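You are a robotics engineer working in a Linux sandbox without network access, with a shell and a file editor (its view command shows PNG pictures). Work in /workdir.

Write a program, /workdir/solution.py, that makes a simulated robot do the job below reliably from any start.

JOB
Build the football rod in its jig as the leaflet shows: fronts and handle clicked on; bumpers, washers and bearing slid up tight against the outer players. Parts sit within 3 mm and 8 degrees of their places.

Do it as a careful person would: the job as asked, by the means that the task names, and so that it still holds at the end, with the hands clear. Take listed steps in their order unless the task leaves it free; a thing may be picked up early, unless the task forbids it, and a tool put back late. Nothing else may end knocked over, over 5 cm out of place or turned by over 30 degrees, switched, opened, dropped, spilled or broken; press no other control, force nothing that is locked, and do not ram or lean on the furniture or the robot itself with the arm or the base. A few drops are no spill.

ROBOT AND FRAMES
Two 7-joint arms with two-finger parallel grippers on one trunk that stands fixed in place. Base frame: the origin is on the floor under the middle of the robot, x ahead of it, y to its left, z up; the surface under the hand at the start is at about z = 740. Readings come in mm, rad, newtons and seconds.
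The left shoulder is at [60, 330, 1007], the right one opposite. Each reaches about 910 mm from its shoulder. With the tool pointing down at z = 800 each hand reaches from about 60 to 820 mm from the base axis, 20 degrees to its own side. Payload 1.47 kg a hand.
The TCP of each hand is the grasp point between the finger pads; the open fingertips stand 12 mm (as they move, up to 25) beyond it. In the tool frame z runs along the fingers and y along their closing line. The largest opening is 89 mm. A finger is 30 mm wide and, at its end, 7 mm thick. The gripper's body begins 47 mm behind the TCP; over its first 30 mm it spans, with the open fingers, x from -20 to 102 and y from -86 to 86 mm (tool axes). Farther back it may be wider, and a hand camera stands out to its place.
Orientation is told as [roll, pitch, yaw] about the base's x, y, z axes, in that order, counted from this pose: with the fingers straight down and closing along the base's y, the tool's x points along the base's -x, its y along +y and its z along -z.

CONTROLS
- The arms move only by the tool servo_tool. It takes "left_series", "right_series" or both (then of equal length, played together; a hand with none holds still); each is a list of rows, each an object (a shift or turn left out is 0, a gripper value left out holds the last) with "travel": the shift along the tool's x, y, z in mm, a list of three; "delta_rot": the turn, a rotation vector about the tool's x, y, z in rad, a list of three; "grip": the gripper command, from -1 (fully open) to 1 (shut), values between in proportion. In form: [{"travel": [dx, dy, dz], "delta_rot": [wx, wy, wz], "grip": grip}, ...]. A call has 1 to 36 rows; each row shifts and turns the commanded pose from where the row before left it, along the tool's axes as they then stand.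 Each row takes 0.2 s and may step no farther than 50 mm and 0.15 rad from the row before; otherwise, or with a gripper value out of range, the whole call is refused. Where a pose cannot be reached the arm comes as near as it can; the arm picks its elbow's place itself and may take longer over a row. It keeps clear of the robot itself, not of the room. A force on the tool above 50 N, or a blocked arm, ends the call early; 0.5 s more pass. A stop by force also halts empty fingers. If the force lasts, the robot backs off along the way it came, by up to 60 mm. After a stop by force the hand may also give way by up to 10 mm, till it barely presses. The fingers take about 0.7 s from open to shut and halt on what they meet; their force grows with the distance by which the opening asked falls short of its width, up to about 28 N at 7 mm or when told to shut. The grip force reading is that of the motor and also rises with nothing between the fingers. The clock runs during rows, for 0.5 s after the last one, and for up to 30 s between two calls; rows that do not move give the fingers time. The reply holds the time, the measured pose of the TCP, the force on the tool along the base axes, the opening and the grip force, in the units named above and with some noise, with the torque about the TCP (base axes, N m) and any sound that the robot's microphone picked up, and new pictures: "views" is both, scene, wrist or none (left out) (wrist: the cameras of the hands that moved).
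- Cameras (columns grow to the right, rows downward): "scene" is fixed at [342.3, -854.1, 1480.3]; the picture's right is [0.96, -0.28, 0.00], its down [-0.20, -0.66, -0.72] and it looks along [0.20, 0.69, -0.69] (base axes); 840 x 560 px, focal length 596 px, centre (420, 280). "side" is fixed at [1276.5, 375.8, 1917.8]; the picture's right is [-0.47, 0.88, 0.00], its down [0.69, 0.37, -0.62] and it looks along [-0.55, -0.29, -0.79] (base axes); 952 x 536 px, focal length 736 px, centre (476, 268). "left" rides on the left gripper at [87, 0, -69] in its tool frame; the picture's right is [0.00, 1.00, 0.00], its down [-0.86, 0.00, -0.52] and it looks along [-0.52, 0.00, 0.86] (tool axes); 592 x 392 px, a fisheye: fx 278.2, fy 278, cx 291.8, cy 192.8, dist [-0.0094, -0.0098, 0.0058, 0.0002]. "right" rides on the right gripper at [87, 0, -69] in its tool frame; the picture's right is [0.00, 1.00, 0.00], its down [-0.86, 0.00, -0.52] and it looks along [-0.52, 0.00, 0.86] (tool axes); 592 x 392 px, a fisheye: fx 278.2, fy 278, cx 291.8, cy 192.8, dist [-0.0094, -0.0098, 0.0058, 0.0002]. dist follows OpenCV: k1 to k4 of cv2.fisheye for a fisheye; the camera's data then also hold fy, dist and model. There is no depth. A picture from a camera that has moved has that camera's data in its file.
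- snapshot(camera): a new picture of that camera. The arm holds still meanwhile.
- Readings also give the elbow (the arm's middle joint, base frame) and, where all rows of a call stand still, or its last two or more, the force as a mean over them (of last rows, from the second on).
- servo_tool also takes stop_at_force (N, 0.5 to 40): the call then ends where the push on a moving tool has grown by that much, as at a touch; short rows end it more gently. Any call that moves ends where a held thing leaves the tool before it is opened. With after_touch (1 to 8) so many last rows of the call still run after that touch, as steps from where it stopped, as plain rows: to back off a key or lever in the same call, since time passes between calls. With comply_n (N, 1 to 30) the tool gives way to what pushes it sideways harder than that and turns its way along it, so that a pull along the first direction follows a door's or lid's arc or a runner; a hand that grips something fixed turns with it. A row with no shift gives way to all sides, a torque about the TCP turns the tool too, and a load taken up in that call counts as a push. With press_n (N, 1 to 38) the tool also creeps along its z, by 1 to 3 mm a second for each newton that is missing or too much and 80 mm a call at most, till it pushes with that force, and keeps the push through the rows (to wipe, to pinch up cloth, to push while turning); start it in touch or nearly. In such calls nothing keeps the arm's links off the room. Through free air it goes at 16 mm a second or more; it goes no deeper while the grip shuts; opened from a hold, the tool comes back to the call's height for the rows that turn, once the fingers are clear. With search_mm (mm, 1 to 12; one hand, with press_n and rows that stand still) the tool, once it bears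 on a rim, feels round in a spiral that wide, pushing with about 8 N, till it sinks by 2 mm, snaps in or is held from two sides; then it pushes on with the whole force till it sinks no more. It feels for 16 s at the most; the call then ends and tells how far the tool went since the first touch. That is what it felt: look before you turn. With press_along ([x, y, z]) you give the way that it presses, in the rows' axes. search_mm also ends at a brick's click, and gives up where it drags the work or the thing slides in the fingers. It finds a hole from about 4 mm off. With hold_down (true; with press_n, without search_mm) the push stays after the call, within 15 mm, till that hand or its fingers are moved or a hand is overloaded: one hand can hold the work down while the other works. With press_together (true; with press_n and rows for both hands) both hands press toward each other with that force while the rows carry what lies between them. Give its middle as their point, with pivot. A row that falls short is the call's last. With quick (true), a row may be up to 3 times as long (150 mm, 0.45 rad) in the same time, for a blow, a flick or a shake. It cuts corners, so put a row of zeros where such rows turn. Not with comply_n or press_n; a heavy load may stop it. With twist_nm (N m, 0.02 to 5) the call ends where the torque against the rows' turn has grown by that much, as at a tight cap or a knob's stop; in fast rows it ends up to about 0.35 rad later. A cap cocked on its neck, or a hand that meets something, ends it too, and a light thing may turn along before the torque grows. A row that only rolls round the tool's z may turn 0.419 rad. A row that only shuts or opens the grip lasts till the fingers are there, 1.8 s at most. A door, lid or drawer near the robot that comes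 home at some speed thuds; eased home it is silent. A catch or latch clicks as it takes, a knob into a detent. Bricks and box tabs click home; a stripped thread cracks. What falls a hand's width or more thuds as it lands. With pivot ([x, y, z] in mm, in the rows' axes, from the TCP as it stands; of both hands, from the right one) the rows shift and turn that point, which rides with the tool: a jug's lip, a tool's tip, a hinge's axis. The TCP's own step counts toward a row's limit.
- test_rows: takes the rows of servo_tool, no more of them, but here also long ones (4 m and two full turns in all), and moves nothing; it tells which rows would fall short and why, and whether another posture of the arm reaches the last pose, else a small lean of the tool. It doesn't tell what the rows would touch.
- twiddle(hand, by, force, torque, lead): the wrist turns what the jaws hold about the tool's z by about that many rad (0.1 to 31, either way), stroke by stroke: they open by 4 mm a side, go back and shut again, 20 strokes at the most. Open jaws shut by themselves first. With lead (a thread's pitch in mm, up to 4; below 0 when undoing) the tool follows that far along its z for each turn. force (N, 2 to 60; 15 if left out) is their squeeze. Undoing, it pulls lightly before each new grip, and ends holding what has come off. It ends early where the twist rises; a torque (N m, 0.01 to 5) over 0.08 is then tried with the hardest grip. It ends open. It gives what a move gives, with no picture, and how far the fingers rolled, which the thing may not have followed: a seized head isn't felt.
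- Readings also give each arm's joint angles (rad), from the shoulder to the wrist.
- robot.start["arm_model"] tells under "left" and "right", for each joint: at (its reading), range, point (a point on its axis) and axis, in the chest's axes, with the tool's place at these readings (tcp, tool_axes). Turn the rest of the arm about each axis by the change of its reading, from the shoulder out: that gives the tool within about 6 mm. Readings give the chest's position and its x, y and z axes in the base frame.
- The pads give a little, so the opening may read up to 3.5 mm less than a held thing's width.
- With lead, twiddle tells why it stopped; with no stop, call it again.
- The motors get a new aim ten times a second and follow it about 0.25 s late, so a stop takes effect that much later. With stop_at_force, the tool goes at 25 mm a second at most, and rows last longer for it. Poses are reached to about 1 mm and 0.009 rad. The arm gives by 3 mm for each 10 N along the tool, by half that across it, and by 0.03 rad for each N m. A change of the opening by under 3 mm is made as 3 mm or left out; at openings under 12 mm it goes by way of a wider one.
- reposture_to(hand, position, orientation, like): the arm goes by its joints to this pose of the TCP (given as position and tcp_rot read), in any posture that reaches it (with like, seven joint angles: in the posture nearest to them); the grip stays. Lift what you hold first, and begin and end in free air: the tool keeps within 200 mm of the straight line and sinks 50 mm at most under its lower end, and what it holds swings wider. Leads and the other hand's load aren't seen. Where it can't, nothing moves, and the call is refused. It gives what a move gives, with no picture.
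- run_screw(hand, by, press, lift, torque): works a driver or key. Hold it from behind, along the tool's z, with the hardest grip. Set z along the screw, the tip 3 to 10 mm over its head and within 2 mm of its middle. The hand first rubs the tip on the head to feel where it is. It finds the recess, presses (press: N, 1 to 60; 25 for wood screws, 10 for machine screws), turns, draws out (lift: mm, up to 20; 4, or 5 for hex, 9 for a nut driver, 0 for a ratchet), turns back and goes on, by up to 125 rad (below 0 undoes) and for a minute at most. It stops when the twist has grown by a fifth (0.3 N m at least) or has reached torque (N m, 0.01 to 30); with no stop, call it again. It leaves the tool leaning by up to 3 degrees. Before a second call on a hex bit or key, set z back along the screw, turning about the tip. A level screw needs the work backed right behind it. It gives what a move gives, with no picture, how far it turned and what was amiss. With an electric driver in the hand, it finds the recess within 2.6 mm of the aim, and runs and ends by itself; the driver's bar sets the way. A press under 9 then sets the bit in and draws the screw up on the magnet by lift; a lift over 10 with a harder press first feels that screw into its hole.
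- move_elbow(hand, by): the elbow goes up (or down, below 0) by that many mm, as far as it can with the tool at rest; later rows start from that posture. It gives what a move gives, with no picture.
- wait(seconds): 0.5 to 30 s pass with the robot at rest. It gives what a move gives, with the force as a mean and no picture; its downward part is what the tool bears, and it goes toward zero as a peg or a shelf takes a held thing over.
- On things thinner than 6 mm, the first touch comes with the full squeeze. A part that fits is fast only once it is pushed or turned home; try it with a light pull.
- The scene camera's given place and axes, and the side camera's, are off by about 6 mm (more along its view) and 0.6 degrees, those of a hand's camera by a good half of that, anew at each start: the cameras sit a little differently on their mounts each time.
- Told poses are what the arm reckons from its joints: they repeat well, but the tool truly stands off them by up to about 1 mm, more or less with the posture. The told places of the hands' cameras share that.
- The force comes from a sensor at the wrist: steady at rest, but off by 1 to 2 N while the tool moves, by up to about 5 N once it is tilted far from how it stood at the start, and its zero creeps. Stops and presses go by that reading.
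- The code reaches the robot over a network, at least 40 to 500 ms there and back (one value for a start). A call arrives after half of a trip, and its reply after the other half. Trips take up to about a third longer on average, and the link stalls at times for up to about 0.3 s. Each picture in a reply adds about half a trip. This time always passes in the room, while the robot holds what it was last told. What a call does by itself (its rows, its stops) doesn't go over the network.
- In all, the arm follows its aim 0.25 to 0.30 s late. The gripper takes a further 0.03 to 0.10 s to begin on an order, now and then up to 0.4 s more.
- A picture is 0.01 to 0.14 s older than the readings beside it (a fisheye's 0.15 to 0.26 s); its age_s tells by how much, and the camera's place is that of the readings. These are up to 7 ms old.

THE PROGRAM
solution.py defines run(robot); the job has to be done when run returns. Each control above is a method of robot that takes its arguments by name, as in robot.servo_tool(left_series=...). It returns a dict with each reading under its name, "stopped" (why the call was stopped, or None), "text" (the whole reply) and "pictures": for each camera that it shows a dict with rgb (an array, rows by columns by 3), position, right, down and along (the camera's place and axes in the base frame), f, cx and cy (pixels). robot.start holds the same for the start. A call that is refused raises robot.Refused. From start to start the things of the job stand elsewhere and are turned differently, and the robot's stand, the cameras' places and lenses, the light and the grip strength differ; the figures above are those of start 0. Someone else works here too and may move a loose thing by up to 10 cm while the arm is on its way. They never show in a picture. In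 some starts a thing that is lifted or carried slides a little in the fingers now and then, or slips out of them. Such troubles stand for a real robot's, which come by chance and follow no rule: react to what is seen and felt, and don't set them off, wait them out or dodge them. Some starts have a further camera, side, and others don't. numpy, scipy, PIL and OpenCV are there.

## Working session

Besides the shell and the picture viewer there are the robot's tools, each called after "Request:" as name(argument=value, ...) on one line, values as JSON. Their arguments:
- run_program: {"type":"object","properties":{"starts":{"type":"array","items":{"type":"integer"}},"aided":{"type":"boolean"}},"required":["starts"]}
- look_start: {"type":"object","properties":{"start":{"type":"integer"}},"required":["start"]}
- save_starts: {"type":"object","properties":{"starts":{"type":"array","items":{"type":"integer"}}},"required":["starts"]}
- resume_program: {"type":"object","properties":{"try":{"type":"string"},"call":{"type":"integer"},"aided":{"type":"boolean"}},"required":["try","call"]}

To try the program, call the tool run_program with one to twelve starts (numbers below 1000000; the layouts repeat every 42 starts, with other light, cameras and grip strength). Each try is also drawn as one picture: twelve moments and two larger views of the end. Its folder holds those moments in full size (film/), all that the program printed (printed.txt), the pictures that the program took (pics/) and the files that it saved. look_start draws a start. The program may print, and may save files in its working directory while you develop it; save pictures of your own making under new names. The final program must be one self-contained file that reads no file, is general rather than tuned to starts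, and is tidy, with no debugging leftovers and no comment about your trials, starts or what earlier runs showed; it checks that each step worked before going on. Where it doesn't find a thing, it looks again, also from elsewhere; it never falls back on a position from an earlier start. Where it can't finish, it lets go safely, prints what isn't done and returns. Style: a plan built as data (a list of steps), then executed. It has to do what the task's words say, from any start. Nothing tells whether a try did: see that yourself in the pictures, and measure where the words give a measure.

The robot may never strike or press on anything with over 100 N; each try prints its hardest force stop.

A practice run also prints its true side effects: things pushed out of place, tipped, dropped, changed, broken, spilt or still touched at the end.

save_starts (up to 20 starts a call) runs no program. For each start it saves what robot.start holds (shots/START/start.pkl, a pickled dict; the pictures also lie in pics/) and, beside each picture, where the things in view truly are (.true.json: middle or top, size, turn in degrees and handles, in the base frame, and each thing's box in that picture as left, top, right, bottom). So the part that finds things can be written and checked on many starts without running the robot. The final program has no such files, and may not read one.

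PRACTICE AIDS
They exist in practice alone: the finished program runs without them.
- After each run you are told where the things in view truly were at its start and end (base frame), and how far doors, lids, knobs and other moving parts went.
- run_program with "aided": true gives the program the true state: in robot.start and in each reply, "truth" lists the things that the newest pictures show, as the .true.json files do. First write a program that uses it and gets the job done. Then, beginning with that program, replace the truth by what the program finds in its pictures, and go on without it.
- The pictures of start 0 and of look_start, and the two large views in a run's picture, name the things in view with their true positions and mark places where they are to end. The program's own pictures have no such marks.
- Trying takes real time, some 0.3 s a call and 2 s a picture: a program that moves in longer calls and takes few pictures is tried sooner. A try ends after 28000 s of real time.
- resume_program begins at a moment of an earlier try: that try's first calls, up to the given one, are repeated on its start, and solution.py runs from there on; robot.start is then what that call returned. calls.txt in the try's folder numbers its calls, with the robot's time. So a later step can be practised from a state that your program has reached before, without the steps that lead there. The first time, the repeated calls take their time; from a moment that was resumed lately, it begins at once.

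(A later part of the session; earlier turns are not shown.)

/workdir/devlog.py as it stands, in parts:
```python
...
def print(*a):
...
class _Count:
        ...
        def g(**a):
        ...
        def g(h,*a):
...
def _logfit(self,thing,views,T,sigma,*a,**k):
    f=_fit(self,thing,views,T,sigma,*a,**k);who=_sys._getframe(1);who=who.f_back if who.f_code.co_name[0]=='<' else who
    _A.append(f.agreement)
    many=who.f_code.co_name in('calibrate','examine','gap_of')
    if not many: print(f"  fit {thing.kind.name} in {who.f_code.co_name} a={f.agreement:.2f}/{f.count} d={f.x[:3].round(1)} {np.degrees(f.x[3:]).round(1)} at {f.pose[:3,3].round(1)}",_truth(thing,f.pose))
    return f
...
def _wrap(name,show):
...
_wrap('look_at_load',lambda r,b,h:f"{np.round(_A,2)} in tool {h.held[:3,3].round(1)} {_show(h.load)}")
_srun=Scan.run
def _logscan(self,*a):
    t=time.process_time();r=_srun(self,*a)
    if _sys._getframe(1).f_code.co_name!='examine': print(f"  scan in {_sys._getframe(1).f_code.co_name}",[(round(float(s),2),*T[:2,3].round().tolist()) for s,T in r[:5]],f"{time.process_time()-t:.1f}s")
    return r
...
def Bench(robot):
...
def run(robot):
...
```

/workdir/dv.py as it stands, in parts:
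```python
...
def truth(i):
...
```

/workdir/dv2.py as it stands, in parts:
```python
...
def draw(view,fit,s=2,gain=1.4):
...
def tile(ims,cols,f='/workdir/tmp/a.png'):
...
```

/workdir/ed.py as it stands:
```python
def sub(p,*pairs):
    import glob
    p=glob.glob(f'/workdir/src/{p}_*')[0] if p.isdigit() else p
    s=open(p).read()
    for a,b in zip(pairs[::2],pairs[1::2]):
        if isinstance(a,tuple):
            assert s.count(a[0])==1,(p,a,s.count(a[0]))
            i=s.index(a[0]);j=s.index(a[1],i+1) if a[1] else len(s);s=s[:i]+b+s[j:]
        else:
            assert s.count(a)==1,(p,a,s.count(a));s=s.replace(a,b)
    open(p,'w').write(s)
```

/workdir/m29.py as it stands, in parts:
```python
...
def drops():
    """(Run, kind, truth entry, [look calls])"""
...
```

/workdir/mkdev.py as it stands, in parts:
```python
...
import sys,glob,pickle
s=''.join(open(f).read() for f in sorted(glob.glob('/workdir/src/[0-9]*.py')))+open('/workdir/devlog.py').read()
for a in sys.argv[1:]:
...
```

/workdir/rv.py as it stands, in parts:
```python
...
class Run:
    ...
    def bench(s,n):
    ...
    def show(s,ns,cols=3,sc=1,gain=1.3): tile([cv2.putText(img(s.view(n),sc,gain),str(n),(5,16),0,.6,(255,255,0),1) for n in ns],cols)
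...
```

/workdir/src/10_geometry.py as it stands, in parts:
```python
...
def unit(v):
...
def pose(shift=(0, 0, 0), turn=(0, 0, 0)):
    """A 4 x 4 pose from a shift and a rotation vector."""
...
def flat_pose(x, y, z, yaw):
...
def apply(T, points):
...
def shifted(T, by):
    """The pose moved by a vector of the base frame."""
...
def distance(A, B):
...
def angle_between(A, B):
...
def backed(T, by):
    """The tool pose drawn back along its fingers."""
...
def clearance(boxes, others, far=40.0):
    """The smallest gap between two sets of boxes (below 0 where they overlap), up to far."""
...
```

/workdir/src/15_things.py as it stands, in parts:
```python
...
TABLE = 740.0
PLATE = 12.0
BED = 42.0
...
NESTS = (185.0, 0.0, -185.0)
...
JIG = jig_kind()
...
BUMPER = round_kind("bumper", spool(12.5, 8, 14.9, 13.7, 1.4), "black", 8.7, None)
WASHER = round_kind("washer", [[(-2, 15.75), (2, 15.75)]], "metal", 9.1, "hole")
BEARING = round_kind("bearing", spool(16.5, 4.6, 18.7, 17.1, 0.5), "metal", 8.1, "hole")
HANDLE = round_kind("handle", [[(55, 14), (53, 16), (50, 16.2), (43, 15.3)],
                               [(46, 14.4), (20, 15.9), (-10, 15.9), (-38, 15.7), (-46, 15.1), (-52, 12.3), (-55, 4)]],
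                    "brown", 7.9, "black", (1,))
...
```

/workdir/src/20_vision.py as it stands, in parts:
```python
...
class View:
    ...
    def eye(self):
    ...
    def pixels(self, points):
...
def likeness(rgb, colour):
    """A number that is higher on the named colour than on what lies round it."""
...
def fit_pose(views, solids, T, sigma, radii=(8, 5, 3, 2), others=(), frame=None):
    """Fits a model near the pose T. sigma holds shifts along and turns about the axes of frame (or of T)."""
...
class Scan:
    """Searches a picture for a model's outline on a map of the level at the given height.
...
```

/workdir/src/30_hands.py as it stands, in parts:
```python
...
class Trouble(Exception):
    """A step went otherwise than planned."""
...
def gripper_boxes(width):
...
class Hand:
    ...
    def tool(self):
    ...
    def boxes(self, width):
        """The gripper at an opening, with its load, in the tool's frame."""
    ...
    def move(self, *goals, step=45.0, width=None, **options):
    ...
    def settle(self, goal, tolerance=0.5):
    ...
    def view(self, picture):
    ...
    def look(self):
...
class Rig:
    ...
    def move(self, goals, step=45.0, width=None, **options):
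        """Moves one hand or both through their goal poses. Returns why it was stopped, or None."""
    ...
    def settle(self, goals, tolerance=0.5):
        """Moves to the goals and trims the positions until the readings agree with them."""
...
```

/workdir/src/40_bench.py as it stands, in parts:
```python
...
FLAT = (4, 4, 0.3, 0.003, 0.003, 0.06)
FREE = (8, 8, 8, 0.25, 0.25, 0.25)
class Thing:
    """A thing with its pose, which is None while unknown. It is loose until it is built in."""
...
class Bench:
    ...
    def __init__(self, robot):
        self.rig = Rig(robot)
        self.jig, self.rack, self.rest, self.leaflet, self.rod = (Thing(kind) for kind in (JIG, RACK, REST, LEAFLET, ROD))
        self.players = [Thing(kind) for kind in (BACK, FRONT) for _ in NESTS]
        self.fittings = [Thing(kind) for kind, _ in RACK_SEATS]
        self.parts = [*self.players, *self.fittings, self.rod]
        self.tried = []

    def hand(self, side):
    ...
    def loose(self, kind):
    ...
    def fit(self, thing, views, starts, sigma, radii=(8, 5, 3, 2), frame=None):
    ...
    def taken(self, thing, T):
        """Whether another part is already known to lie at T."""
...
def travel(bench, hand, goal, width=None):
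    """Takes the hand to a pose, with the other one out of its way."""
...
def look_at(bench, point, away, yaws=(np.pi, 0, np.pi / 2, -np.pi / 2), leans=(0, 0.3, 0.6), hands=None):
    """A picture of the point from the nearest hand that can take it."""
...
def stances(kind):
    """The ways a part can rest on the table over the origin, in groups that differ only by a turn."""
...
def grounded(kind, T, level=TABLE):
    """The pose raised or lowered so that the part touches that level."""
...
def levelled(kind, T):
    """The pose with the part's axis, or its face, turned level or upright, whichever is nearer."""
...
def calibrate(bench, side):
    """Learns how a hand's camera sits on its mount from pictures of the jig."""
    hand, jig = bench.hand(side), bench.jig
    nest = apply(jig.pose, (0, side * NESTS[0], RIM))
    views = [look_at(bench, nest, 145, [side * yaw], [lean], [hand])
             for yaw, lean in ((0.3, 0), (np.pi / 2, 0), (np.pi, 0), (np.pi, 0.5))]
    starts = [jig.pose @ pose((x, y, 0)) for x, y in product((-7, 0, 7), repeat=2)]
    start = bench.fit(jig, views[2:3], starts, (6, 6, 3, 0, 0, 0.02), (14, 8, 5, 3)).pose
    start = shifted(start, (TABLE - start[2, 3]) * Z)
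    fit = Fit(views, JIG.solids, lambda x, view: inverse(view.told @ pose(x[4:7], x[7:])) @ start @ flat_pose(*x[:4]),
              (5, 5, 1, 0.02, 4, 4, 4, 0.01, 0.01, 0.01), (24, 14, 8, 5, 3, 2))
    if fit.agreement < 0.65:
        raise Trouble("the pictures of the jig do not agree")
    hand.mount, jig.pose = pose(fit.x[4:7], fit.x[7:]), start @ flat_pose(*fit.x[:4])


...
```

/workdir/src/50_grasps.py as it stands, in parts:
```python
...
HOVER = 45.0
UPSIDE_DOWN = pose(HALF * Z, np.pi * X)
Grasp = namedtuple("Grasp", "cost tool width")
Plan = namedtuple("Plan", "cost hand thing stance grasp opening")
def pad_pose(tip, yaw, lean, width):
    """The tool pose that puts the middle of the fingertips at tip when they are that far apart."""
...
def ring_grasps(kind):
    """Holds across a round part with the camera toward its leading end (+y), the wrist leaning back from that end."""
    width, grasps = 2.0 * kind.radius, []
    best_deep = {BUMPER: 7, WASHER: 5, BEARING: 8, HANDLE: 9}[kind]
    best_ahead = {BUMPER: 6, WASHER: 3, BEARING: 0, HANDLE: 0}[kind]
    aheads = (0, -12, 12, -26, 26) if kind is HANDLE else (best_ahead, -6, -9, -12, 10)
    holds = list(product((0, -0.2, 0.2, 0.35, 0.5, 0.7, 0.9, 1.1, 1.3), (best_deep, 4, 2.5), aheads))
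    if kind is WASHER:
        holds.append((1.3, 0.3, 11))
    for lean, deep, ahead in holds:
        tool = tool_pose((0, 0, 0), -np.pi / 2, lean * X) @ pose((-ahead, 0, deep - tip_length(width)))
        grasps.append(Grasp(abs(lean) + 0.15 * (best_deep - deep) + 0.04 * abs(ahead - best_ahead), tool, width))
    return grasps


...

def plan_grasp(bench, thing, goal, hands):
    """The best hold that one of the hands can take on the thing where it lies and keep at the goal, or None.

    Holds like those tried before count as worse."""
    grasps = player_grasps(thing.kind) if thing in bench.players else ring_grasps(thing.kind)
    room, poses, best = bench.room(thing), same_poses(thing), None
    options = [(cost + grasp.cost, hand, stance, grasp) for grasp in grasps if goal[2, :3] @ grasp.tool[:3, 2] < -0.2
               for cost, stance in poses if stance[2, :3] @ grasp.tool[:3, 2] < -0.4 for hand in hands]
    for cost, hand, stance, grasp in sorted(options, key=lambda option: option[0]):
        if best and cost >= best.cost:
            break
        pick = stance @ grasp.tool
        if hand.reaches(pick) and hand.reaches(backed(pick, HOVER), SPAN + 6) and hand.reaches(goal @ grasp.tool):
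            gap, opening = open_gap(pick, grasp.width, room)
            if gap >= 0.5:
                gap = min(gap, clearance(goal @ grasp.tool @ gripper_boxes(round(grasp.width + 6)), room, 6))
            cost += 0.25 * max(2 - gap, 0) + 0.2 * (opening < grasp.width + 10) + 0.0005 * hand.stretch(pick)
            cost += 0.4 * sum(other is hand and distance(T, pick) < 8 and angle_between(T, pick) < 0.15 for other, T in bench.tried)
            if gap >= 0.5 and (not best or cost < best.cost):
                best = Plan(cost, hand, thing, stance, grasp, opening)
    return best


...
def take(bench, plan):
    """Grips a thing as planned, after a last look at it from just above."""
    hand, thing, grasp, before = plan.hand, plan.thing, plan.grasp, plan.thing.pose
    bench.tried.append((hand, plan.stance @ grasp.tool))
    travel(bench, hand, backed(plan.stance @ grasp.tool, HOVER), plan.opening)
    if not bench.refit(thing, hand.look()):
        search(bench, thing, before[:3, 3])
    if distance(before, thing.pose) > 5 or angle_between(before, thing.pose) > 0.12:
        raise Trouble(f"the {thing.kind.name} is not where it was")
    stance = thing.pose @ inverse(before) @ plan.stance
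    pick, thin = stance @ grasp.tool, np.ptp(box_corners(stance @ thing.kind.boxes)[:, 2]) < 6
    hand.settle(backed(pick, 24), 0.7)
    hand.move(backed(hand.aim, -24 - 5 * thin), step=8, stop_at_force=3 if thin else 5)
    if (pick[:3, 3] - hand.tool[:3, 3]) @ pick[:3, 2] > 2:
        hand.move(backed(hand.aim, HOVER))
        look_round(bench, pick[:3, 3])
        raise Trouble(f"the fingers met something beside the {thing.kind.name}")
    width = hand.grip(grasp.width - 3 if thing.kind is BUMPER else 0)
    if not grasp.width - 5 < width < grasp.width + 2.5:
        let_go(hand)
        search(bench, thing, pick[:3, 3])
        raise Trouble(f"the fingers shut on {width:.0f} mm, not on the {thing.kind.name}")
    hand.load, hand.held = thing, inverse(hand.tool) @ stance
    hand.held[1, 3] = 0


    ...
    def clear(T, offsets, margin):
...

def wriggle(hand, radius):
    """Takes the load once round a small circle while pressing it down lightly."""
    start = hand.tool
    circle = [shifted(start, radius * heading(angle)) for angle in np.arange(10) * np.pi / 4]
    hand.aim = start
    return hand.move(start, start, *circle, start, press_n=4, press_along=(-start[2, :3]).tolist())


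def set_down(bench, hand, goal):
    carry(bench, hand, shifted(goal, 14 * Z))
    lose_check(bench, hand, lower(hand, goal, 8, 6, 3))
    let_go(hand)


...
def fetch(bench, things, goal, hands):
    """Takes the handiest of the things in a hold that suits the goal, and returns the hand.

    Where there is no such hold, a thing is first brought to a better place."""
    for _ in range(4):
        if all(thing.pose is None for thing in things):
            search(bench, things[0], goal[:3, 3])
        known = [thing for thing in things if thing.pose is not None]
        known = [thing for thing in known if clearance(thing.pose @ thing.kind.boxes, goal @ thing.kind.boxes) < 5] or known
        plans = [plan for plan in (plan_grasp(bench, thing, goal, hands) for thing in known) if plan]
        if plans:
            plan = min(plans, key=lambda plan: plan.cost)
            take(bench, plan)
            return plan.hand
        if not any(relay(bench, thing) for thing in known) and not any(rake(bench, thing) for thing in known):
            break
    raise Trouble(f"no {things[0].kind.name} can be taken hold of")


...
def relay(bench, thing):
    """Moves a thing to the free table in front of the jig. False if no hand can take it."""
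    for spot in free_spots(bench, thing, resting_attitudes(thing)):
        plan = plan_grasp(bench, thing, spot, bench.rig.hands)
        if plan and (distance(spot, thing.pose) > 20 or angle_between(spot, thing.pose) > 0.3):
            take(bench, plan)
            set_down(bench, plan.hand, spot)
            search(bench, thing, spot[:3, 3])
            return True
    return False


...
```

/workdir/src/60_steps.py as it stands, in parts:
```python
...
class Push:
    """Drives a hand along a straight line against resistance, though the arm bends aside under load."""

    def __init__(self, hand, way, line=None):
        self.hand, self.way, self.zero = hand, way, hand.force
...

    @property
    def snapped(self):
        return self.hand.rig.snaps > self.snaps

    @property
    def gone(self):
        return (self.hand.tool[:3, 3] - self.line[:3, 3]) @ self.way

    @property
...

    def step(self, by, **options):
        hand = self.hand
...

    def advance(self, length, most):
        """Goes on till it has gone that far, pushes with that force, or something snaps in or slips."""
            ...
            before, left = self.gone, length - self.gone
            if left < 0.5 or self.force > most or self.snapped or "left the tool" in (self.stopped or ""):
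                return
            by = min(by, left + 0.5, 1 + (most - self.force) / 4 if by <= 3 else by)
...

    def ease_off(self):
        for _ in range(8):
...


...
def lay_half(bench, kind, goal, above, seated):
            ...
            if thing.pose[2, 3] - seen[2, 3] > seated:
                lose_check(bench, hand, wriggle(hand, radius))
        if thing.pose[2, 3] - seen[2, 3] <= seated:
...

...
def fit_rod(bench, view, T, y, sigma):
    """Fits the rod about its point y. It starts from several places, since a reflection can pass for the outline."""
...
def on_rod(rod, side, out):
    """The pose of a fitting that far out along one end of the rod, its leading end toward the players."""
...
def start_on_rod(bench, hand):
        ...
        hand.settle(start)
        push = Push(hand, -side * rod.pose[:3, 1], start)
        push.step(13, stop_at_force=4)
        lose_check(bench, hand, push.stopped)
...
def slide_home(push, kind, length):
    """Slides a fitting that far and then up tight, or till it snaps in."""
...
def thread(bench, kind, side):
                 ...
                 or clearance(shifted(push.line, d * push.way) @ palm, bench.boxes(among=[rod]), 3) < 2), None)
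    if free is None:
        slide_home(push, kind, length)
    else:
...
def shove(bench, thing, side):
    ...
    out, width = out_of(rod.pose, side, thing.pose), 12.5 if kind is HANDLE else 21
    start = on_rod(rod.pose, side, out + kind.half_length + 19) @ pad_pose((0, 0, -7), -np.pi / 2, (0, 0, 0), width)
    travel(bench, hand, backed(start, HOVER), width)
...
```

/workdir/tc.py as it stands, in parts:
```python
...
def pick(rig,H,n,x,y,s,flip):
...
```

```bash
cd /workdir && python - <<'EOF'
from m27 import *
ims=[]
for r,n in (('016.3',315),('019.2',382),('019.12',325),('019.4',312)):
    R=Run(r);v=R.view(n);b=R.bench(n);th=min((t for t in b.loose(WASHER) if t.pose is not None),key=lambda t:distance(t.pose,v.tool))
    f=b.fit(th,[v],th.pose,(2,2,2,.02,.02,.02));p=(v.pixels(f.pose[:3,3])*2).astype(int);ims.append(draw(v,f,2,1.1)[p[1]-130:p[1]+110,p[0]-120:p[0]+120])
tile(ims,4)
EOF
```

```text
(no output)
```

View /workdir/tmp/a.png

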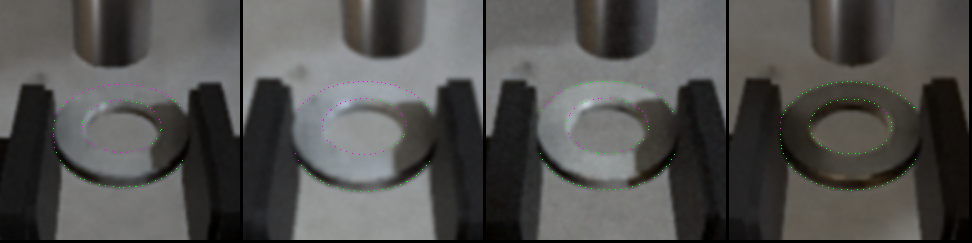

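```bash
cd /workdir && cat > tmp/e.py <<'EOF'
from ed import sub
sub('20',
 ('def contrast(','def model_edges'),
 '''def paleness(rgb):
    """1 on greys and whites, 0 on what is coloured or dark."""
    total = rgb.sum(-1) + 25
    return np.clip((0.17 - np.abs((rgb[..., 0] - rgb[..., 2]) / total - 0.03)) / 0.06, 0, 1) * np.clip((total - 60) / 50, 0, 1)


def contrast(inside, outside, colour):
    """How much an edge looks like the border of that colour. Metal, pale things and holes in them show any change."""
    if colour not in ("metal", "pale", "hole"):
        return likeness(inside, colour) - likeness(outside, colour)
    change = np.hypot(contrast(inside, outside, "light"), contrast(inside, outside, "warm"))
    return change if colour == "metal" else np.minimum(GAIN * change, 1) * paleness(inside if colour == "pale" else outside) ** 2


GAIN = 1.6
''')
sub('15','(2, 15.75)]], "metal"','(2, 15.75)]], "pale"','17.1, 0.5), "metal"','17.1, 0.5), "pale"')
EOF
python tmp/e.py; cat > m31.py <<'EOF'
import dv2,sys
from m29 import *
def masks(b): return np.concatenate([b.boxes(among=b.parts),b.jig.pose@JIG.boxes[1:]])
def scan(R,n,kind,truth,at=None):
    v=R.view(n);b=R.bench(n)
    for t in b.fittings:
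        if t.kind is kind and t.pose is not None and truth is not None and np.linalg.norm(t.pose[:3,3]-truth)<20: t.pose=None
    c=v.eye+260*(v.told[:3,:3]@unit(np.array([0,0.,1])));ray=v.tool[:3,:3]@np.array([-.34,0,.94]);c=v.eye+260*ray
    r=Scan(v,c,(170,170),TABLE+12,60,masks(b)).run(kind.solids,sum(stances(kind),[]))
    d=[np.linalg.norm(T[:2,3]-truth[:2]) if truth is not None else 99 for s,T in r]
    return max([s for (s,T),e in zip(r,d) if e<22],default=0),[(round(float(s),2),*T[:2,3].round().astype(int).tolist()) for (s,T),e in zip(r,d) if e>=22][:2]
if __name__=='__main__':
  dv2.GAIN=float(sys.argv[1])
  for R,s,kind,t,ns in drops():
    if t and t[2:]!=(90,) or t and kind is BUMPER:
        print(s,kind.name,t[0],t[2],*(f'| {n} %.2f %s'%scan(R,n,kind,t[0]) for n in ns[:2]),flush=True)
  R=Run('019.12')
  for n in (360,378): print(n,scan(R,n,WASHER,np.array([404,64,756])))
EOF
python m31.py 1.6 | sed 's/, /,/g'
```

```text
1 washer [526. 377. 742.] 0 | 49 0.87 [(0.76,600,291),(0.74,620,322)] | 51 0.87 [(0.75,621,332),(0.71,604,305)]
3 washer [511. -35. 754.] 0 | 71 0.87 [(0.78,617,93),(0.72,609,-117)] | 73 0.87 [(0.77,653,24),(0.73,452,96)]
3 bumper [360. 144. 755.] 90 | 88 0.82 [(0.56,199,226),(0.55,201,366)] | 90 0.82 [(0.43,343,241),(0.39,507,55)]
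3 bearing [384. -20. 756.] 0 | 112 0.77 [(0.67,446,-105),(0.61,445,-103)] | 114 0.81 [(0.64,520,-27),(0.62,458,-27)]
8 washer [529. 474. 742.] 0 | 50 0.87 [(0.7,489,330),(0.68,492,327)] | 52 0.87 [(0.71,642,383),(0.7,639,380)]
8 washer [626. -15. 746.] 15 | 70 0.00 [(0.72,609,117),(0.71,633,144)] | 72 0.83 [(0.75,452,111),(0.75,451,32)]
8 bumper [370. 199. 768.] 90 | 88 0.37 [(0.6,197,158),(0.6,441,263)] | 90 0.53 [(0.56,425,261),(0.46,386,239)]
8 bearing [387.   8. 756.] 0 | 109 0.79 [(0.58,433,-5),(0.56,392,-172)] | 111 0.81 [(0.59,494,-154),(0.59,380,-173)]
9 washer [580. 490. 742.] 0 | 51 0.87 [(0.75,665,359),(0.72,539,330)] | 53 0.87 [(0.73,718,373),(0.67,658,353)]
9 washer [559. -45. 754.] 0 | 70 0.87 [(0.68,660,-117),(0.64,661,41)] | 72 0.87 [(0.75,721,54),(0.75,504,90)]
9 bumper [336. 130. 755.] 90 | 91 0.77 [(0.42,245,132),(0.37,246,41)] | 93 0.83 [(0.35,579,115),(0.3,555,54)]
9 bearing [431. -21. 756.] 0 | 114 0.70 [(0.54,457,-27),(0.54,526,-116)] | 116 0.81 [(0.61,574,-30),(0.59,517,-28)]
10 washer [529. 372. 742.] 0 | 53 0.84 [(0.69,635,317),(0.68,617,173)] | 55 0.86 [(0.69,506,275),(0.58,700,215)]
10 washer [529. 372. 742.] 0 | 76 0.00 [(0.74,609,-217),(0.72,612,57)] | 78 0.00 [(0.78,449,-66),(0.76,449,-103)]
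10 bumper [326.  50. 755.] 90 | 100 0.83 [(0.52,197,159),(0.52,197,37)] | 102 0.83 [(0.37,436,-66),(0.36,537,9)]
10 bearing [ 385. -118.  756.] 0 | 124 0.71 [(0.55,476,-215),(0.53,432,-131)] | 126 0.81 [(0.54,457,-126),(0.53,498,-255)]
12 washer [582. 525. 742.] 180 | 54 0.88 [(0.73,526,363),(0.66,673,349)] | 56 0.87 [(0.67,514,405),(0.56,497,480)]
13 washer [594. 473. 756.] 0 | 50 0.69 [(0.66,620,466),(0.65,537,328)] | 52 0.45 [(0.68,563,406),(0.68,543,414)]
13 washer [558. -47. 754.] 0 | 71 0.87 [(0.78,662,-119),(0.74,665,111)] | 73 0.87 [(0.76,505,71),(0.75,665,25)]
13 bumper [415. 144. 755.] 90 | 91 0.82 [(0.39,247,48),(0.39,497,278)] | 93 0.81 [(0.37,554,55),(0.31,592,113)]
13 bearing [430. -18. 756.] 0 | 111 0.75 [(0.63,490,-110),(0.58,476,-29)] | 113 0.86 [(0.6,510,-30),(0.6,570,-30)]
360 (np.float32(0.77543944),[(0.77,501,12),(0.76,504,166)])
378 (np.float32(0.5438068),[(0.68,514,-21),(0.64,634,-23)])
```

```bash
cd /workdir && cat > m32.py <<'EOF'
import dv2,sys
from m29 import *
def masks(b): return np.concatenate([b.boxes(among=b.parts),b.jig.pose@JIG.boxes[1:]])
def bal(f):
    if not f.count: return 0
    N=np.concatenate([m[3] for m in f.matches]);w=np.concatenate([m[4] for m in f.matches]);r=1/np.sum(np.clip(N@N.T,0,1)**8,1)
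    return np.sum(r*(w>.2)*(np.abs(f.miss)<1.2))/r.sum()*min(1,f.count/25)
def scan(R,n,kind,truth):
    v=R.view(n);b=R.bench(n);th=Thing(kind)
    for t in b.fittings:
        if t.kind is kind and t.pose is not None and truth is not None and np.linalg.norm(t.pose[:3,3]-truth)<20: t.pose=None
    c=v.eye+260*v.tool[:3,:3]@np.array([-.34,0,.94])
    r=Scan(v,c,(170,170),TABLE+12,60,masks(b)).run(kind.solids,sum(stances(kind),[]))
    fs=[(s,b.fit(th,[v],T,(3,3,8,.1,.1,.1),(4,3,2,2))) for s,T in r[:10] if s>.35]
    fs=sorted(((round(bal(f),2),round(f.agreement,2),round(float(s),2),*f.pose[:2,3].round().astype(int).tolist(),int(f.count)) for s,f in fs),reverse=True)
    ok=[f for f in fs if truth is not None and np.linalg.norm(f[3:5]-truth[:2])<22]
    return (str([tuple(map(float,f[:2])) for f in ok[:1]])+' vs '+str([tuple(map(float,f)) for f in fs if f not in ok][:1])).replace(', ',',').replace('.0,',',')
if __name__=='__main__':
  dv2.GAIN=float(sys.argv[1])
  for R,s,kind,t,ns in drops():
    if t and t[2:]!=(90,) or t and kind is BUMPER:
        print(s,kind.name[:4],t[2],*(f'| {n} %s'%scan(R,n,kind,t[0]) for n in ns[:2]),flush=True)
  R=Run('019.12')
  for n in (360,378): print(n,scan(R,n,WASHER,np.array([404,64,756])))
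EOF
python m32.py 1.6
```

```text
1 wash 0 | 49 [(0.58,0.54)] vs [(0.88,0.79,0.76,600,290,29.0)] | 51 [(0.6,0.62)] vs [(0.52,0.64,0.75,620,333,33.0)]
3 wash 0 | 71 [(1,1.0)] vs [(0.35,0.36,0.72,610,106,18.0)] | 73 [(0.93,0.92)] vs [(0.65,0.58,0.72,449,-70,31.0)]
3 bump 90 | 88 [(1,1.0)] vs [(0.4,0.5,0.4,350,241,36.0)] | 90 [(1,1.0)] vs [(0.39,0.33,0.43,345,240,39.0)]
3 bear 0 | 112 [(0.91,0.9)] vs [(0.43,0.47,0.58,427,-31,58.0)] | 114 [(0.96,0.96)] vs [(0.61,0.54,0.44,319,-227,41.0)]
8 wash 0 | 50 [(0.59,0.61)] vs [(0.5,0.44,0.54,615,277,25.0)] | 52 [(0.61,0.6)] vs [(0.67,0.64,0.53,479,472,25.0)]
8 wash 15 | 70 [(0.46,0.4)] vs [(0.33,0.2,0.59,463,4,21.0)] | 72 [(0.91,0.92)] vs [(0.62,0.56,0.59,648,-156,23.0)]
8 bump 90 | 88 [(0.32,0.34)] vs [(0.51,0.41,0.56,198,172,27.0)] | 90 [(0.33,0.4)] vs [(0.45,0.41,0.46,385,239,27.0)]
8 bear 0 | 109 [(0.9,0.89)] vs [(0.35,0.36,0.58,433,-5,64.0)] | 111 [(0.93,0.92)] vs [(0.54,0.6,0.5,462,-118,42.0)]
9 wash 0 | 51 [(0.89,0.89)] vs [(0.54,0.59,0.58,494,504,44.0)] | 53 [(0.87,0.85)] vs [(0.62,0.64,0.48,473,418,19.0)]
9 wash 0 | 70 [(0.96,0.96)] vs [(0.34,0.45,0.64,563,-172,33.0)] | 72 [(0.92,0.92)] vs [(0.43,0.44,0.75,721,54,18.0)]
9 bump 90 | 91 [(0.49,0.5)] vs [(0.46,0.48,0.37,246,41,21.0)] | 93 [(1,1.0)] vs [(0,0,0.35,579,115,0.0)]
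9 bear 0 | 114 [(0.91,0.9)] vs [(0.35,0.44,0.48,517,113,32.0)] | 116 [(0.99,0.99)] vs [(0.36,0.24,0.52,548,-154,17.0)]
10 wash 0 | 53 [(0.4,0.39)] vs [(0.49,0.44,0.65,476,213,36.0)] | 55 [(0.62,0.52)] vs [(0.49,0.58,0.44,420,453,31.0)]
10 wash 0 | 76 [] vs [(0.41,0.34,0.67,619,-223,35.0)] | 78 [] vs [(0.59,0.56,0.78,449,-66,25.0)]
10 bump 90 | 100 [(1,1.0)] vs [(0.46,0.44,0.48,197,-65,25.0)] | 102 [(1,1.0)] vs [(0.29,0.29,0.37,436,-66,35.0)]
10 bear 0 | 124 [(0.86,0.85)] vs [(0.5,0.68,0.46,473,-198,21.0)] | 126 [(0.81,0.81)] vs [(0.42,0.43,0.42,539,-344,42.0)]
12 wash 180 | 54 [(0.68,0.68)] vs [(0.56,0.5,0.73,526,362,30.0)] | 56 [(0.63,0.63)] vs [(0.3,0.28,0.48,470,493,39.0)]
13 wash 0 | 50 [(0.53,0.44)] vs [(0.48,0.42,0.53,539,415,38.0)] | 52 [(0.4,0.39)] vs [(0.43,0.25,0.5,653,508,28.0)]
13 wash 0 | 71 [(1,1.0)] vs [(0.47,0.59,0.73,472,-114,29.0)] | 73 [(0.94,0.97)] vs [(0.67,0.81,0.75,667,24,26.0)]
13 bump 90 | 91 [(0.48,0.53)] vs [(0.37,0.36,0.39,247,48,22.0)] | 93 [(0.77,0.77)] vs [(0.03,0.04,0.37,554,55,7.0)]
13 bear 0 | 111 [(0.91,0.9)] vs [(0.46,0.54,0.58,476,-31,70.0)] | 113 [(0.92,0.92)] vs [(0.46,0.32,0.54,548,-153,20.0)]
360 [(0.88,0.76)] vs [(0.57,0.64,0.77,500,12,23.0)]
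378 [(0.15,0.2)] vs [(0.3,0.28,0.62,627,-90,19.0)]
```

```bash
cd /workdir && python - <<'EOF'
from m29 import *
ims=[]
for R,s,kind,t,ns in drops():
  if kind is WASHER and t and t[0][2]==742 and s in (1,8,12) or s==10 and t and ns[0]==53:
    for n in ns[0],ns[2]:
        v=R.view(n);T=pose(t[0],-np.pi/2*X);f=fit_pose([v],WASHER.solids,T,(3,3,8,.1,.1,.1),(4,3,2,2));p=(v.pixels(t[0])*4).astype(int)
        print(s,n,round(f.agreement,2),f.x.round(2));ims.append(draw(v,f,4,1.)[p[1]-120:p[1]+120,p[0]-120:p[0]+120])
tile(ims,4)
EOF
```

```text
1 49 0.86 [ 0.03  0.84 -0.15  0.   -0.   -0.04]
1 53 0.88 [ 0.86  0.58 -0.07 -0.01  0.   -0.04]
8 50 0.89 [-0.24  0.69  0.56 -0.   -0.   -0.05]
8 54 0.87 [-0.26  0.62  0.1   0.    0.   -0.05]
10 53 0.95 [-0.11  0.34 -0.03 -0.   -0.   -0.04]
10 57 0.88 [ 0.34  0.01 -0.47  0.01 -0.   -0.05]
12 54 0.93 [-0.62  0.37  0.85 -0.   -0.   -0.04]
12 58 0.91 [-0.34  0.2  -0.45 -0.    0.   -0.04]
```

View /workdir/tmp/a.png

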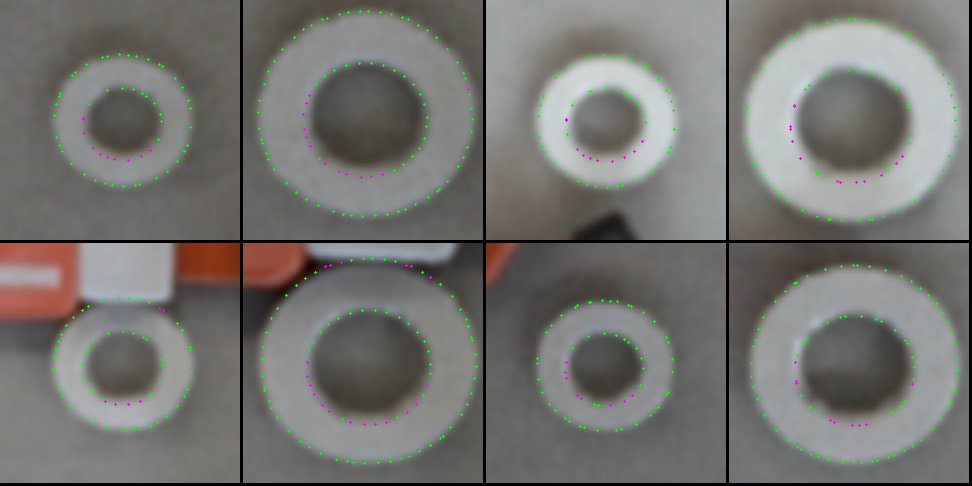

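```bash
cd /workdir && cat > tmp/e.py <<'EOF'
from ed import sub
sub('20','''GAIN * change, 1) * paleness(inside if colour == "pale" else outside) ** 2


GAIN = 1.6
''','''1.6 * change, 1) * paleness(inside if colour == "pale" else outside) ** 2


''',
 '''at zero and are expected within sigma. agreement is the share of the outline that was found."""''',
 '''at zero and are expected within sigma. agreement is the share of the outline that was found;
    in all_round every direction of the outline counts alike, so that a straight edge earns little."""''',
 'self.x, self.agreement, self.count = x, 0.0, 0','self.x, self.agreement, self.all_round, self.count = x, 0.0, 0.0, 0',
 '''        self.agreement = float(np.sum((weight > 0.2) & (np.abs(miss) < 1.2)) / max(len(weight), 25))
''','''        found = (weight > 0.2) & (np.abs(miss) < 1.2) * min(self.count / 25, 1)
''')
sub('20','''        found = (weight > 0.2) & (np.abs(miss) < 1.2) * min(self.count / 25, 1)
''','''        found = ((weight > 0.2) & (np.abs(miss) < 1.2)) * min(self.count / 25, 1)
        rarity = np.concatenate([1 / np.sum(np.clip(match[3] @ match[3].T, 0, 1) ** 8, 1) for match in matches])
        self.agreement, self.all_round = found.mean(), np.average(found, weights=rarity)
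''')
sub('40',
 '''[(24, (0, 0, 0)), (1, -np.pi / 2 * X)] + [(12, -0.9 * X)] * (kind is WASHER)''','''[(24, (0, 0, 0)), (1, -np.pi / 2 * X), (12, -0.85 * X)]''',
 ('def examine(','def look_round'),
 '''def identify(bench, thing, views, guess):
    """The pose of the thing if close pictures show it resting anywhere near the guess, else None."""
    kind, starts, room = thing.kind, [guess], bench.room(thing)
    near_tall = clearance(guess @ kind.boxes, bench.boxes(among=[bench.jig, bench.rod]), 70) < 70
    for rise, view in product((0, PLATE, 30, BED + 8)[:4 if near_tall else 2], views):
        scan = Scan(view, guess[:3, 3], (35, 35), TABLE + rise + 12, 60, () if rise else bench.boxes(thing, among=bench.parts))
        starts += [T for group in stances(kind) for _, T in scan.run(kind.solids, [shifted(T, rise * Z) for T in group])]
    if kind is HANDLE:
        starts += [T @ pose(turn=np.pi * Z) for T in starts]
    fits = [bench.fit(thing, views, T, FREE, (12, 8, 5, 3, 2, 2)) for T in starts]
    fits = [fit for fit in fits if fit.count > 40 and abs(clearance(fit.pose @ kind.boxes, room, 7)) < 7 and not bench.taken(thing, fit.pose)]
    best = max(fits, key=lambda fit: fit.all_round, default=None)
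    if best is None or best.all_round < 0.58:
        return None
    flat = levelled(kind, best.pose)
    for level in (TABLE, TABLE + PLATE):
        T = grounded(kind, flat, level)
        if distance(T, flat) < 4 and angle_between(T, best.pose) < 0.2:
            fit = bench.fit(thing, views, T, FLAT, (4, 3, 2), pose(T[:3, 3]))
            if fit.all_round > best.all_round - 0.08:
                return fit.pose
    return best.pose


def examine(bench, thing, guess):
    """Looks closely from two sides at what may be the thing. True if it is."""
    with suppress(Trouble):
        views = [look_at(bench, guess[:3, 3], 170, yaws) for yaws in ((np.pi, 0, 0.8, -0.8), (np.pi / 2, -np.pi / 2, 2.4, -2.4))]
        thing.pose = identify(bench, thing, views, guess)
    return thing.pose is not None


def candidates(bench, thing, view, middle):
    """Poses at which a picture may show the thing, the likeliest first."""
    masks = np.concatenate([bench.boxes(among=bench.parts), bench.boxes(among=[bench.jig])[1:]])
    scan, colour = Scan(view, middle, (170, 170), TABLE + 12, 60, masks), "orange" if thing in bench.players else None
    fits = [bench.fit(thing, [view], T, (3, 3, 8, 0.1, 0.1, 0.1), (4, 3, 2, 2))
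            for group in stances(thing.kind) for score, T in scan.run(thing.kind.solids, group, colour)[:6] if score > 0.3]
    return [fit.pose for fit in sorted(fits, key=lambda fit: -fit.all_round) if fit.all_round > 0.4]


def search(bench, thing, last):
    """Looks for a part, first round the pose where it was last and then over the whole table."""
    thing.pose, near, tried = None, last[:2, 3], []
    places = sorted(product((330, 520, 720), (-480, -240, 0, 240, 480)), key=lambda place: np.linalg.norm(place - near))
    for place, yaws in [(near, (np.pi, 0.8, -0.8)), *((place, (0, np.pi / 2, -np.pi / 2, np.pi)) for place in (near, *places))]:
        with suppress(Trouble):
            guesses = candidates(bench, thing, look_at(bench, np.array([*place, TABLE]), 260, yaws), place)
            for T in guesses[:2] + [last]:
                if all(distance(T, other) > 20 for other in tried):
                    tried.append(T)
                    if examine(bench, thing, T):
                        return
    raise Trouble(f"a {thing.kind.name} is nowhere to be seen")


''',
 'search(bench, thing, thing.pose[:3, 3])','search(bench, thing, thing.pose)')
EOF
python tmp/e.py; grep -n "search(" src/[56]*.py; cat > m33.py <<'EOF'
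import dv2,sys
from m29 import *
SC=[]
_f=Bench.fit
def lf(s,th,views,T,sig,*a,**k):
    f=_f(s,th,views,T,sig,*a,**k)
    if sig is FREE and f.count>40 and abs(clearance(f.pose@th.kind.boxes,s.room(th),7))<7 and not s.taken(th,f.pose): SC.append((f.all_round,f.agreement,f.count,f.pose))
    return f
Bench.fit=lf
def best():
    b=max(SC,key=lambda x:x[0],default=None);SC.clear()
    return 'none' if b is None else f'{b[0]:.2f} a={b[1]:.2f} n={b[2]} at {b[3][:3,3].round()} tilt {np.degrees(np.arccos(abs(b[3][2,1]))):.0f}'
if sys.argv[1]=='p':
  for R,s,kind,t,ns in drops():
    if t and len(ns)==4 and (t[2:]!=(90,) or kind is BUMPER):
        b=R.bench(ns[2]);th=Thing(kind);out=[]
        for n in ns[:2]:
            v=R.view(n);c=candidates(b,th,v,v.eye+260*v.tool[:3,:3]@np.array([-.34,0,.94]));out.append(next((i for i,T in enumerate(c) if np.linalg.norm(T[:2,3]-t[0][:2])<22),None))
        SC.clear();T=identify(b,th,[R.view(n) for n in ns[2:]],pose(t[0]+(8,-5,0)))
        print(s,kind.name[:4],t[0],t[2],'rank',out,best(),'err',None if T is None else (T[:3,3]-t[0]).round(1),flush=True)
else:
  for r in sys.argv[2:]:
    R=Run(r);L=open(R.d+'/dev.log').read();ns=[int(n) for n in re.findall(r'look #(\d+) \w+ by look_at/examine',L)][:36]
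    for a,c in zip(ns[::2],ns[1::2]):
        vs=[R.view(a),R.view(c)];b=R.bench(a);g=pose(vs[0].eye+170*vs[0].tool[:3,:3]@np.array([-.34,0,.94]));o=[]
        for kind in (WASHER,BUMPER,BEARING):
            identify(b,Thing(kind),vs,g);x=best()
            if x[:3] not in ('non','0.0','0.1','0.2','0.3'): o.append(kind.name[:4]+' '+x)
        print(r,a,g[:3,3].round(),o,flush=True)
EOF
(OMP_NUM_THREADS=1 python m33.py n 019.12 019.6 > tmp/n.txt 2>&1 &) ; OMP_NUM_THREADS=1 python m33.py p; sleep 20; cat tmp/n.txt
```

```text
src/50_grasps.py:119:        search(bench, thing, before[:3, 3])
src/50_grasps.py:133:        search(bench, thing, pick[:3, 3])
src/50_grasps.py:150:        search(bench, thing, thing.pose[:3, 3])
src/50_grasps.py:248:            search(bench, things[0], goal[:3, 3])
src/50_grasps.py:275:            search(bench, thing, spot[:3, 3])
src/50_grasps.py:300:            search(bench, thing, middle + 70 * way)
src/60_steps.py:78:        search(bench, thing, goal[:3, 3])
src/60_steps.py:315:    search(bench, thing, thing.pose[:3, 3])
1 wash [526. 377. 742.] 0 rank [0, 0] 0.88 a=0.88 n=178 at [527. 377. 741.] tilt 2 err [ 0.7 -0.3 -0. ]
3 wash [511. -35. 754.] 0 rank [0, 0] 0.89 a=0.89 n=147 at [511. -34. 754.] tilt 5 err [0.2 0.5 0. ]
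3 bump [360. 144. 755.] 90 rank [0, 0] 1.00 a=1.00 n=130 at [360. 144. 755.] tilt 90 err [ 0.4  0.  -0. ]
3 bear [384. -20. 756.] 0 rank [0, 0] 0.89 a=0.89 n=209 at [384. -20. 755.] tilt 1 err [-0.2  0.2 -0.6]
8 wash [529. 474. 742.] 0 rank [0, 0] 0.87 a=0.86 n=176 at [529. 474. 743.] tilt 5 err [0.2 0.2 0.1]
8 wash [626. -15. 746.] 15 rank [1, 0] 0.87 a=0.87 n=151 at [626. -14. 746.] tilt 21 err [-0.4  0.6 -0. ]
8 bump [370. 199. 768.] 90 rank [None, 0] 0.95 a=0.96 n=131 at [370. 199. 768.] tilt 90 err [ 0.1 -0.1 -0.9]
8 bear [387.   8. 756.] 0 rank [0, 0] 0.85 a=0.83 n=222 at [387.   8. 755.] tilt 1 err [-0.5  0.   0.5]
9 wash [580. 490. 742.] 0 rank [0, 0] 0.88 a=0.88 n=173 at [580. 490. 742.] tilt 6 err [-0.3 -0.4  0.1]
9 wash [559. -45. 754.] 0 rank [0, 0] 0.83 a=0.79 n=126 at [559. -45. 755.] tilt 5 err [-0.4  0.3  0.1]
9 bump [336. 130. 755.] 90 rank [0, 0] 0.99 a=0.99 n=132 at [336. 131. 755.] tilt 90 err [-0.4  0.6 -0.1]
9 bear [431. -21. 756.] 0 rank [0, 0] 0.83 a=0.83 n=218 at [433. -21. 757.] tilt 1 err [1.8 0.2 0.6]
10 wash [529. 372. 742.] 0 rank [0, 0] 0.85 a=0.84 n=168 at [529. 372. 743.] tilt 5 err [ 0.5 -0.   0.2]
10 wash [529. 372. 742.] 0 rank [None, None] 0.87 a=0.86 n=168 at [530. 371. 743.] tilt 7 err [ 0.9 -0.5  0.1]
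10 bump [326.  50. 755.] 90 rank [0, 0] 1.00 a=1.00 n=127 at [326.  50. 755.] tilt 90 err [ 0.2 -0.4 -0.1]
10 bear [ 385. -118.  756.] 0 rank [0, 0] 0.83 a=0.83 n=220 at [ 385. -119.  755.] tilt 1 err [ 0.2 -1.3 -1.2]
12 wash [582. 525. 742.] 180 rank [0, 0] 0.82 a=0.82 n=174 at [582. 525. 743.] tilt 5 err [-0.1 -0.1  0.2]
13 wash [594. 473. 756.] 0 rank [1, None] 0.80 a=0.79 n=174 at [593. 472. 757.] tilt 4 err [-0.7 -0.8  0.8]
13 wash [558. -47. 754.] 0 rank [0, 0] 0.86 a=0.85 n=164 at [557. -47. 753.] tilt 2 err [-0.7 -0.   0. ]
13 bump [415. 144. 755.] 90 rank [0, 0] 1.00 a=1.00 n=132 at [414. 144. 756.] tilt 89 err [-0.6 -0.3 -0. ]
13 bear [430. -18. 756.] 0 rank [0, 0] 0.92 a=0.92 n=212 at [429. -18. 757.] tilt 0 err [-0.7 -0.2  0.6]
019.12 195 [749. 504. 740.] []
019.12 272 [404.  70. 755.] ['wash 0.41 a=0.40 n=117 at [393.  66. 753.] tilt 87', 'bump 1.00 a=1.00 n=131 at [403.  65. 755.] tilt 89']
019.12 362 [510. 139. 756.] ['wash 0.59 a=0.76 n=49 at [508. 132. 763.] tilt 79']
019.12 368 [520. -68. 752.] []
019.12 380 [521. 125. 754.] []
019.6 349 [ 571. -456.  757.] ['wash 0.42 a=0.45 n=158 at [ 599. -449.  784.] tilt 62', 'bear 0.42 a=0.38 n=185 at [ 602. -430.  768.] tilt 60']
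019.6 355 [ 598. -427.  755.] ['wash 0.41 a=0.49 n=108 at [ 600. -397.  800.] tilt 88']
019.6 363 [ 372. -623.  757.] ['wash 0.53 a=0.54 n=104 at [ 348. -636.  750.] tilt 86']
019.6 373 [ 569. -418.  757.] []
019.6 379 [ 549. -624.  758.] []
019.6 387 [ 542. -119.  757.] []
019.6 397 [892. -79. 759.] []
019.6 403 [ 652. -173.  757.] []
019.6 411 [ 219. -353.  757.] []
019.6 421 [ 226. -167.  757.] []
019.6 433 [ 782. -178.  757.] []
019.6 441 [897. -26. 759.] []
019.6 449 [225.  13. 758.] ['wash 0.41 a=0.55 n=103 at [246.  -5. 757.] tilt 81']
```

```bash
cd /workdir && cat > tmp/e.py <<'EOF'
from ed import sub
sub('40',
 '''    best = max(fits, key=lambda fit: fit.all_round, default=None)
    if best is None or best.all_round < 0.58:''','''    best = max(fits, key=lambda fit: fit.all_round - 20 / fit.count, default=None)
    if best is None or best.all_round - 20 / best.count < 0.5:''',
 '''    kind, starts, room = thing.kind, [guess], bench.room(thing)
''','''    kind, room = thing.kind, bench.room(thing)
    starts = [guess @ pose(turn=tilt * X) for tilt in (0, -0.7, 0.7)]
''',
 '''    hand.mount, jig.pose = pose(fit.x[4:7], fit.x[7:]), start @ flat_pose(*fit.x[:4])
''','''    hand.mount, seen = pose(fit.x[4:7], fit.x[7:]), start @ flat_pose(*fit.x[:4])
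    bench.outer_nests[side] = apply(seen, side * NESTS[0] * Y)
    left, right = (bench.outer_nests.get(end, apply(seen, end * NESTS[0] * Y)) for end in (1, -1))
    jig.pose = flat_pose(*(left + right) / 2, np.arctan2(right[0] - left[0], left[1] - right[1]))
''',
 '"""Learns how a hand\'s camera sits on its mount from pictures of the jig."""','"""Learns from pictures of an outer nest how a hand\'s camera sits on its mount, and just where that nest is."""',
 'self.tried = []','self.outer_nests, self.tried = {}, []')
sub('50',
 'search(bench, thing, before[:3, 3])','search(bench, thing, before)',
 'search(bench, thing, pick[:3, 3])','search(bench, thing, stance)',
 'search(bench, thing, thing.pose[:3, 3])','search(bench, thing, thing.pose)',
 'search(bench, things[0], goal[:3, 3])','search(bench, things[0], goal)',
 'search(bench, thing, spot[:3, 3])','search(bench, thing, spot)',
 'search(bench, thing, middle + 70 * way)','search(bench, thing, shifted(thing.pose, 70 * way))',
 'else (best_ahead, -6, -9, -12, 10)','else {best_ahead, 0, -6, -9, -12, 10}',
 '''        grasps.append(Grasp(abs(lean) + 0.15 * (best_deep - deep) + 0.04 * abs(ahead - best_ahead), tool, width))''',
 '''        cost = abs(lean) + 0.15 * (best_deep - deep) + 0.04 * abs(ahead - best_ahead)
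        grasps.append(Grasp(cost, tool, width, firm=kind is not BUMPER or ahead >= 0))''',
 'namedtuple("Grasp", "cost tool width")','namedtuple("Grasp", "cost tool width firm", defaults=[True])',
 'def plan_grasp(bench, thing, goal, hands):','def plan_grasp(bench, thing, goal, hands, firm=True):',
 '''    Holds like those tried before count as worse."""''','''    A firm hold can push the thing along the rod. Holds like those tried before count as worse."""''',
 '''    options = [(cost + grasp.cost, hand, stance, grasp) for grasp in grasps if goal[2, :3] @ grasp.tool[:3, 2] < -0.2
''','''    options = [(cost + grasp.cost, hand, stance, grasp)
               for grasp in grasps if goal[2, :3] @ grasp.tool[:3, 2] < -0.2 and grasp.firm >= firm
''',
 'cost += 0.25 * max(2 - gap, 0)','cost += 0.5 * max(2 - gap, 0)',
 'cost += 0.4 * sum(','cost += 0.8 * sum(',
 'plan_grasp(bench, thing, spot, bench.rig.hands)','plan_grasp(bench, thing, spot, bench.rig.hands, firm=False)',
 ('    hand.settle(backed(pick, 24), 0.7)','    if (pick[:3, 3] - hand.tool'),
 '''    if clearance(pick @ gripper_boxes(round(hand.width)), bench.room(thing), 1) < -0.5:
        bench.tried.pop()
        raise Trouble(f"the fingers have no room beside the {thing.kind.name}")
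    hand.settle(backed(pick, HOVER - 5), 0.7)
    hand.move(backed(hand.aim, 5 - HOVER - 5 * thin), step=8, stop_at_force=3 if thin else 5)
''',
 ('def wriggle(','def set_down'),
 '''def wriggle(hand, radius, way):
    """Takes the load once round a small circle while pressing it lightly that way."""
    start = hand.aim = hand.tool
    circle = [shifted(start, apply(pose(turn=angle * way), radius * X)) for angle in np.arange(10) * np.pi / 4]
    return hand.move(start, start, *circle, start, press_n=4, press_along=(way @ start[:3, :3]).tolist())


''',
 '''    raise Trouble(f"no {things[0].kind.name} can be taken hold of")''',
 '''    for thing in known:
        search(bench, thing, thing.pose)
    raise Trouble(f"no {things[0].kind.name} can be taken hold of")''')
sub('60',
 'search(bench, thing, goal[:3, 3])','search(bench, thing, goal)',
 'search(bench, thing, thing.pose[:3, 3])','search(bench, thing, thing.pose)',
 'wriggle(hand, radius))','wriggle(hand, radius, -Z))',
 '''    def step(self, by''','''    @property
    def over(self):
        """Whether something has snapped in or slipped out."""
        return self.snapped or "left the tool" in (self.stopped or "")

    def step(self, by''',
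 ''' or self.snapped or "left the tool" in (self.stopped or ""):
                return''',''' or self.over:
                return''',
 '''    def ease_off(self):''','''    def coax(self, length):
        """Goes on that far with little force, wriggling the load free where it catches."""
        for radius in (0.8, 1.4, 2.0, 1.4, 2.0):
            self.advance(length, 5)
            if self.gone > length - 2 or self.over:
                return
            self.ease_off()
            self.stopped = wriggle(self.hand, radius, self.way)

    def ease_off(self):''',
 '''    if free is None:
''','''    push.coax(min(length - 8, free or length))
    if free is None:
''',
 ('    start = on_rod(rod.pose, side, out + kind.half_length + 19)','    push = Push(hand, -side * rod.pose[:3, 1], start)\n    slide_home(push, kind, out + 4'),
 '''    astride = on_rod(np.eye(4), side, out + kind.half_length + 19) @ pad_pose((0, 0, -7), -np.pi / 2, (0, 0, 0), width)
    travel(bench, hand, backed(rod.pose @ astride, HOVER), width)
    fit = fit_rod(bench, hand.look(), rod.pose, side * out, (2, 0, 0.5, 0, 0, 0.003))
    start = (fit.pose if fit.agreement > 0.45 else rod.pose) @ astride
    hand.settle(backed(start, 28))
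    hand.move(backed(hand.aim, -28), step=7, stop_at_force=2.5)
    if distance(hand.tool, start) > 3:
        hand.move(backed(hand.aim, HOVER))
        raise Trouble("the fingers did not get astride the rod")
''')
sub('/workdir/devlog.py',"'calibrate','examine','gap_of')","'calibrate','identify','candidates','gap_of')","if _sys._getframe(1).f_code.co_name!='examine':","if _sys._getframe(1).f_code.co_name not in('identify','candidates','<listcomp>'):",
 "_srun=Scan.run","_wrap('candidates',lambda r,*a:[T[:3,3].round().tolist() for T in r[:3]])\n_srun=Scan.run")
EOF
python tmp/e.py; python - <<'EOF'
from m29 import *
R=Run('019.6')
for a,c in ((349,351),(355,357)):
    b=R.bench(a);th=next(t for t in b.fittings if t.pose is None);T=identify(b,th,[R.view(a),R.view(c)],on_rod(b.rod.pose,-1,350));print(None if T is None else (T[:3,3],T[:3,1]))
    if T is not None:
        th.pose=T;p=plan_grasp(b,th,on_rod(b.rod.pose,-1,400),[b.rig.right]);print(p and (p.cost,p.grasp.tool[:3,3]))
R.show([345,349,351,357],2,.8)
EOF
```

```text
None
None
```

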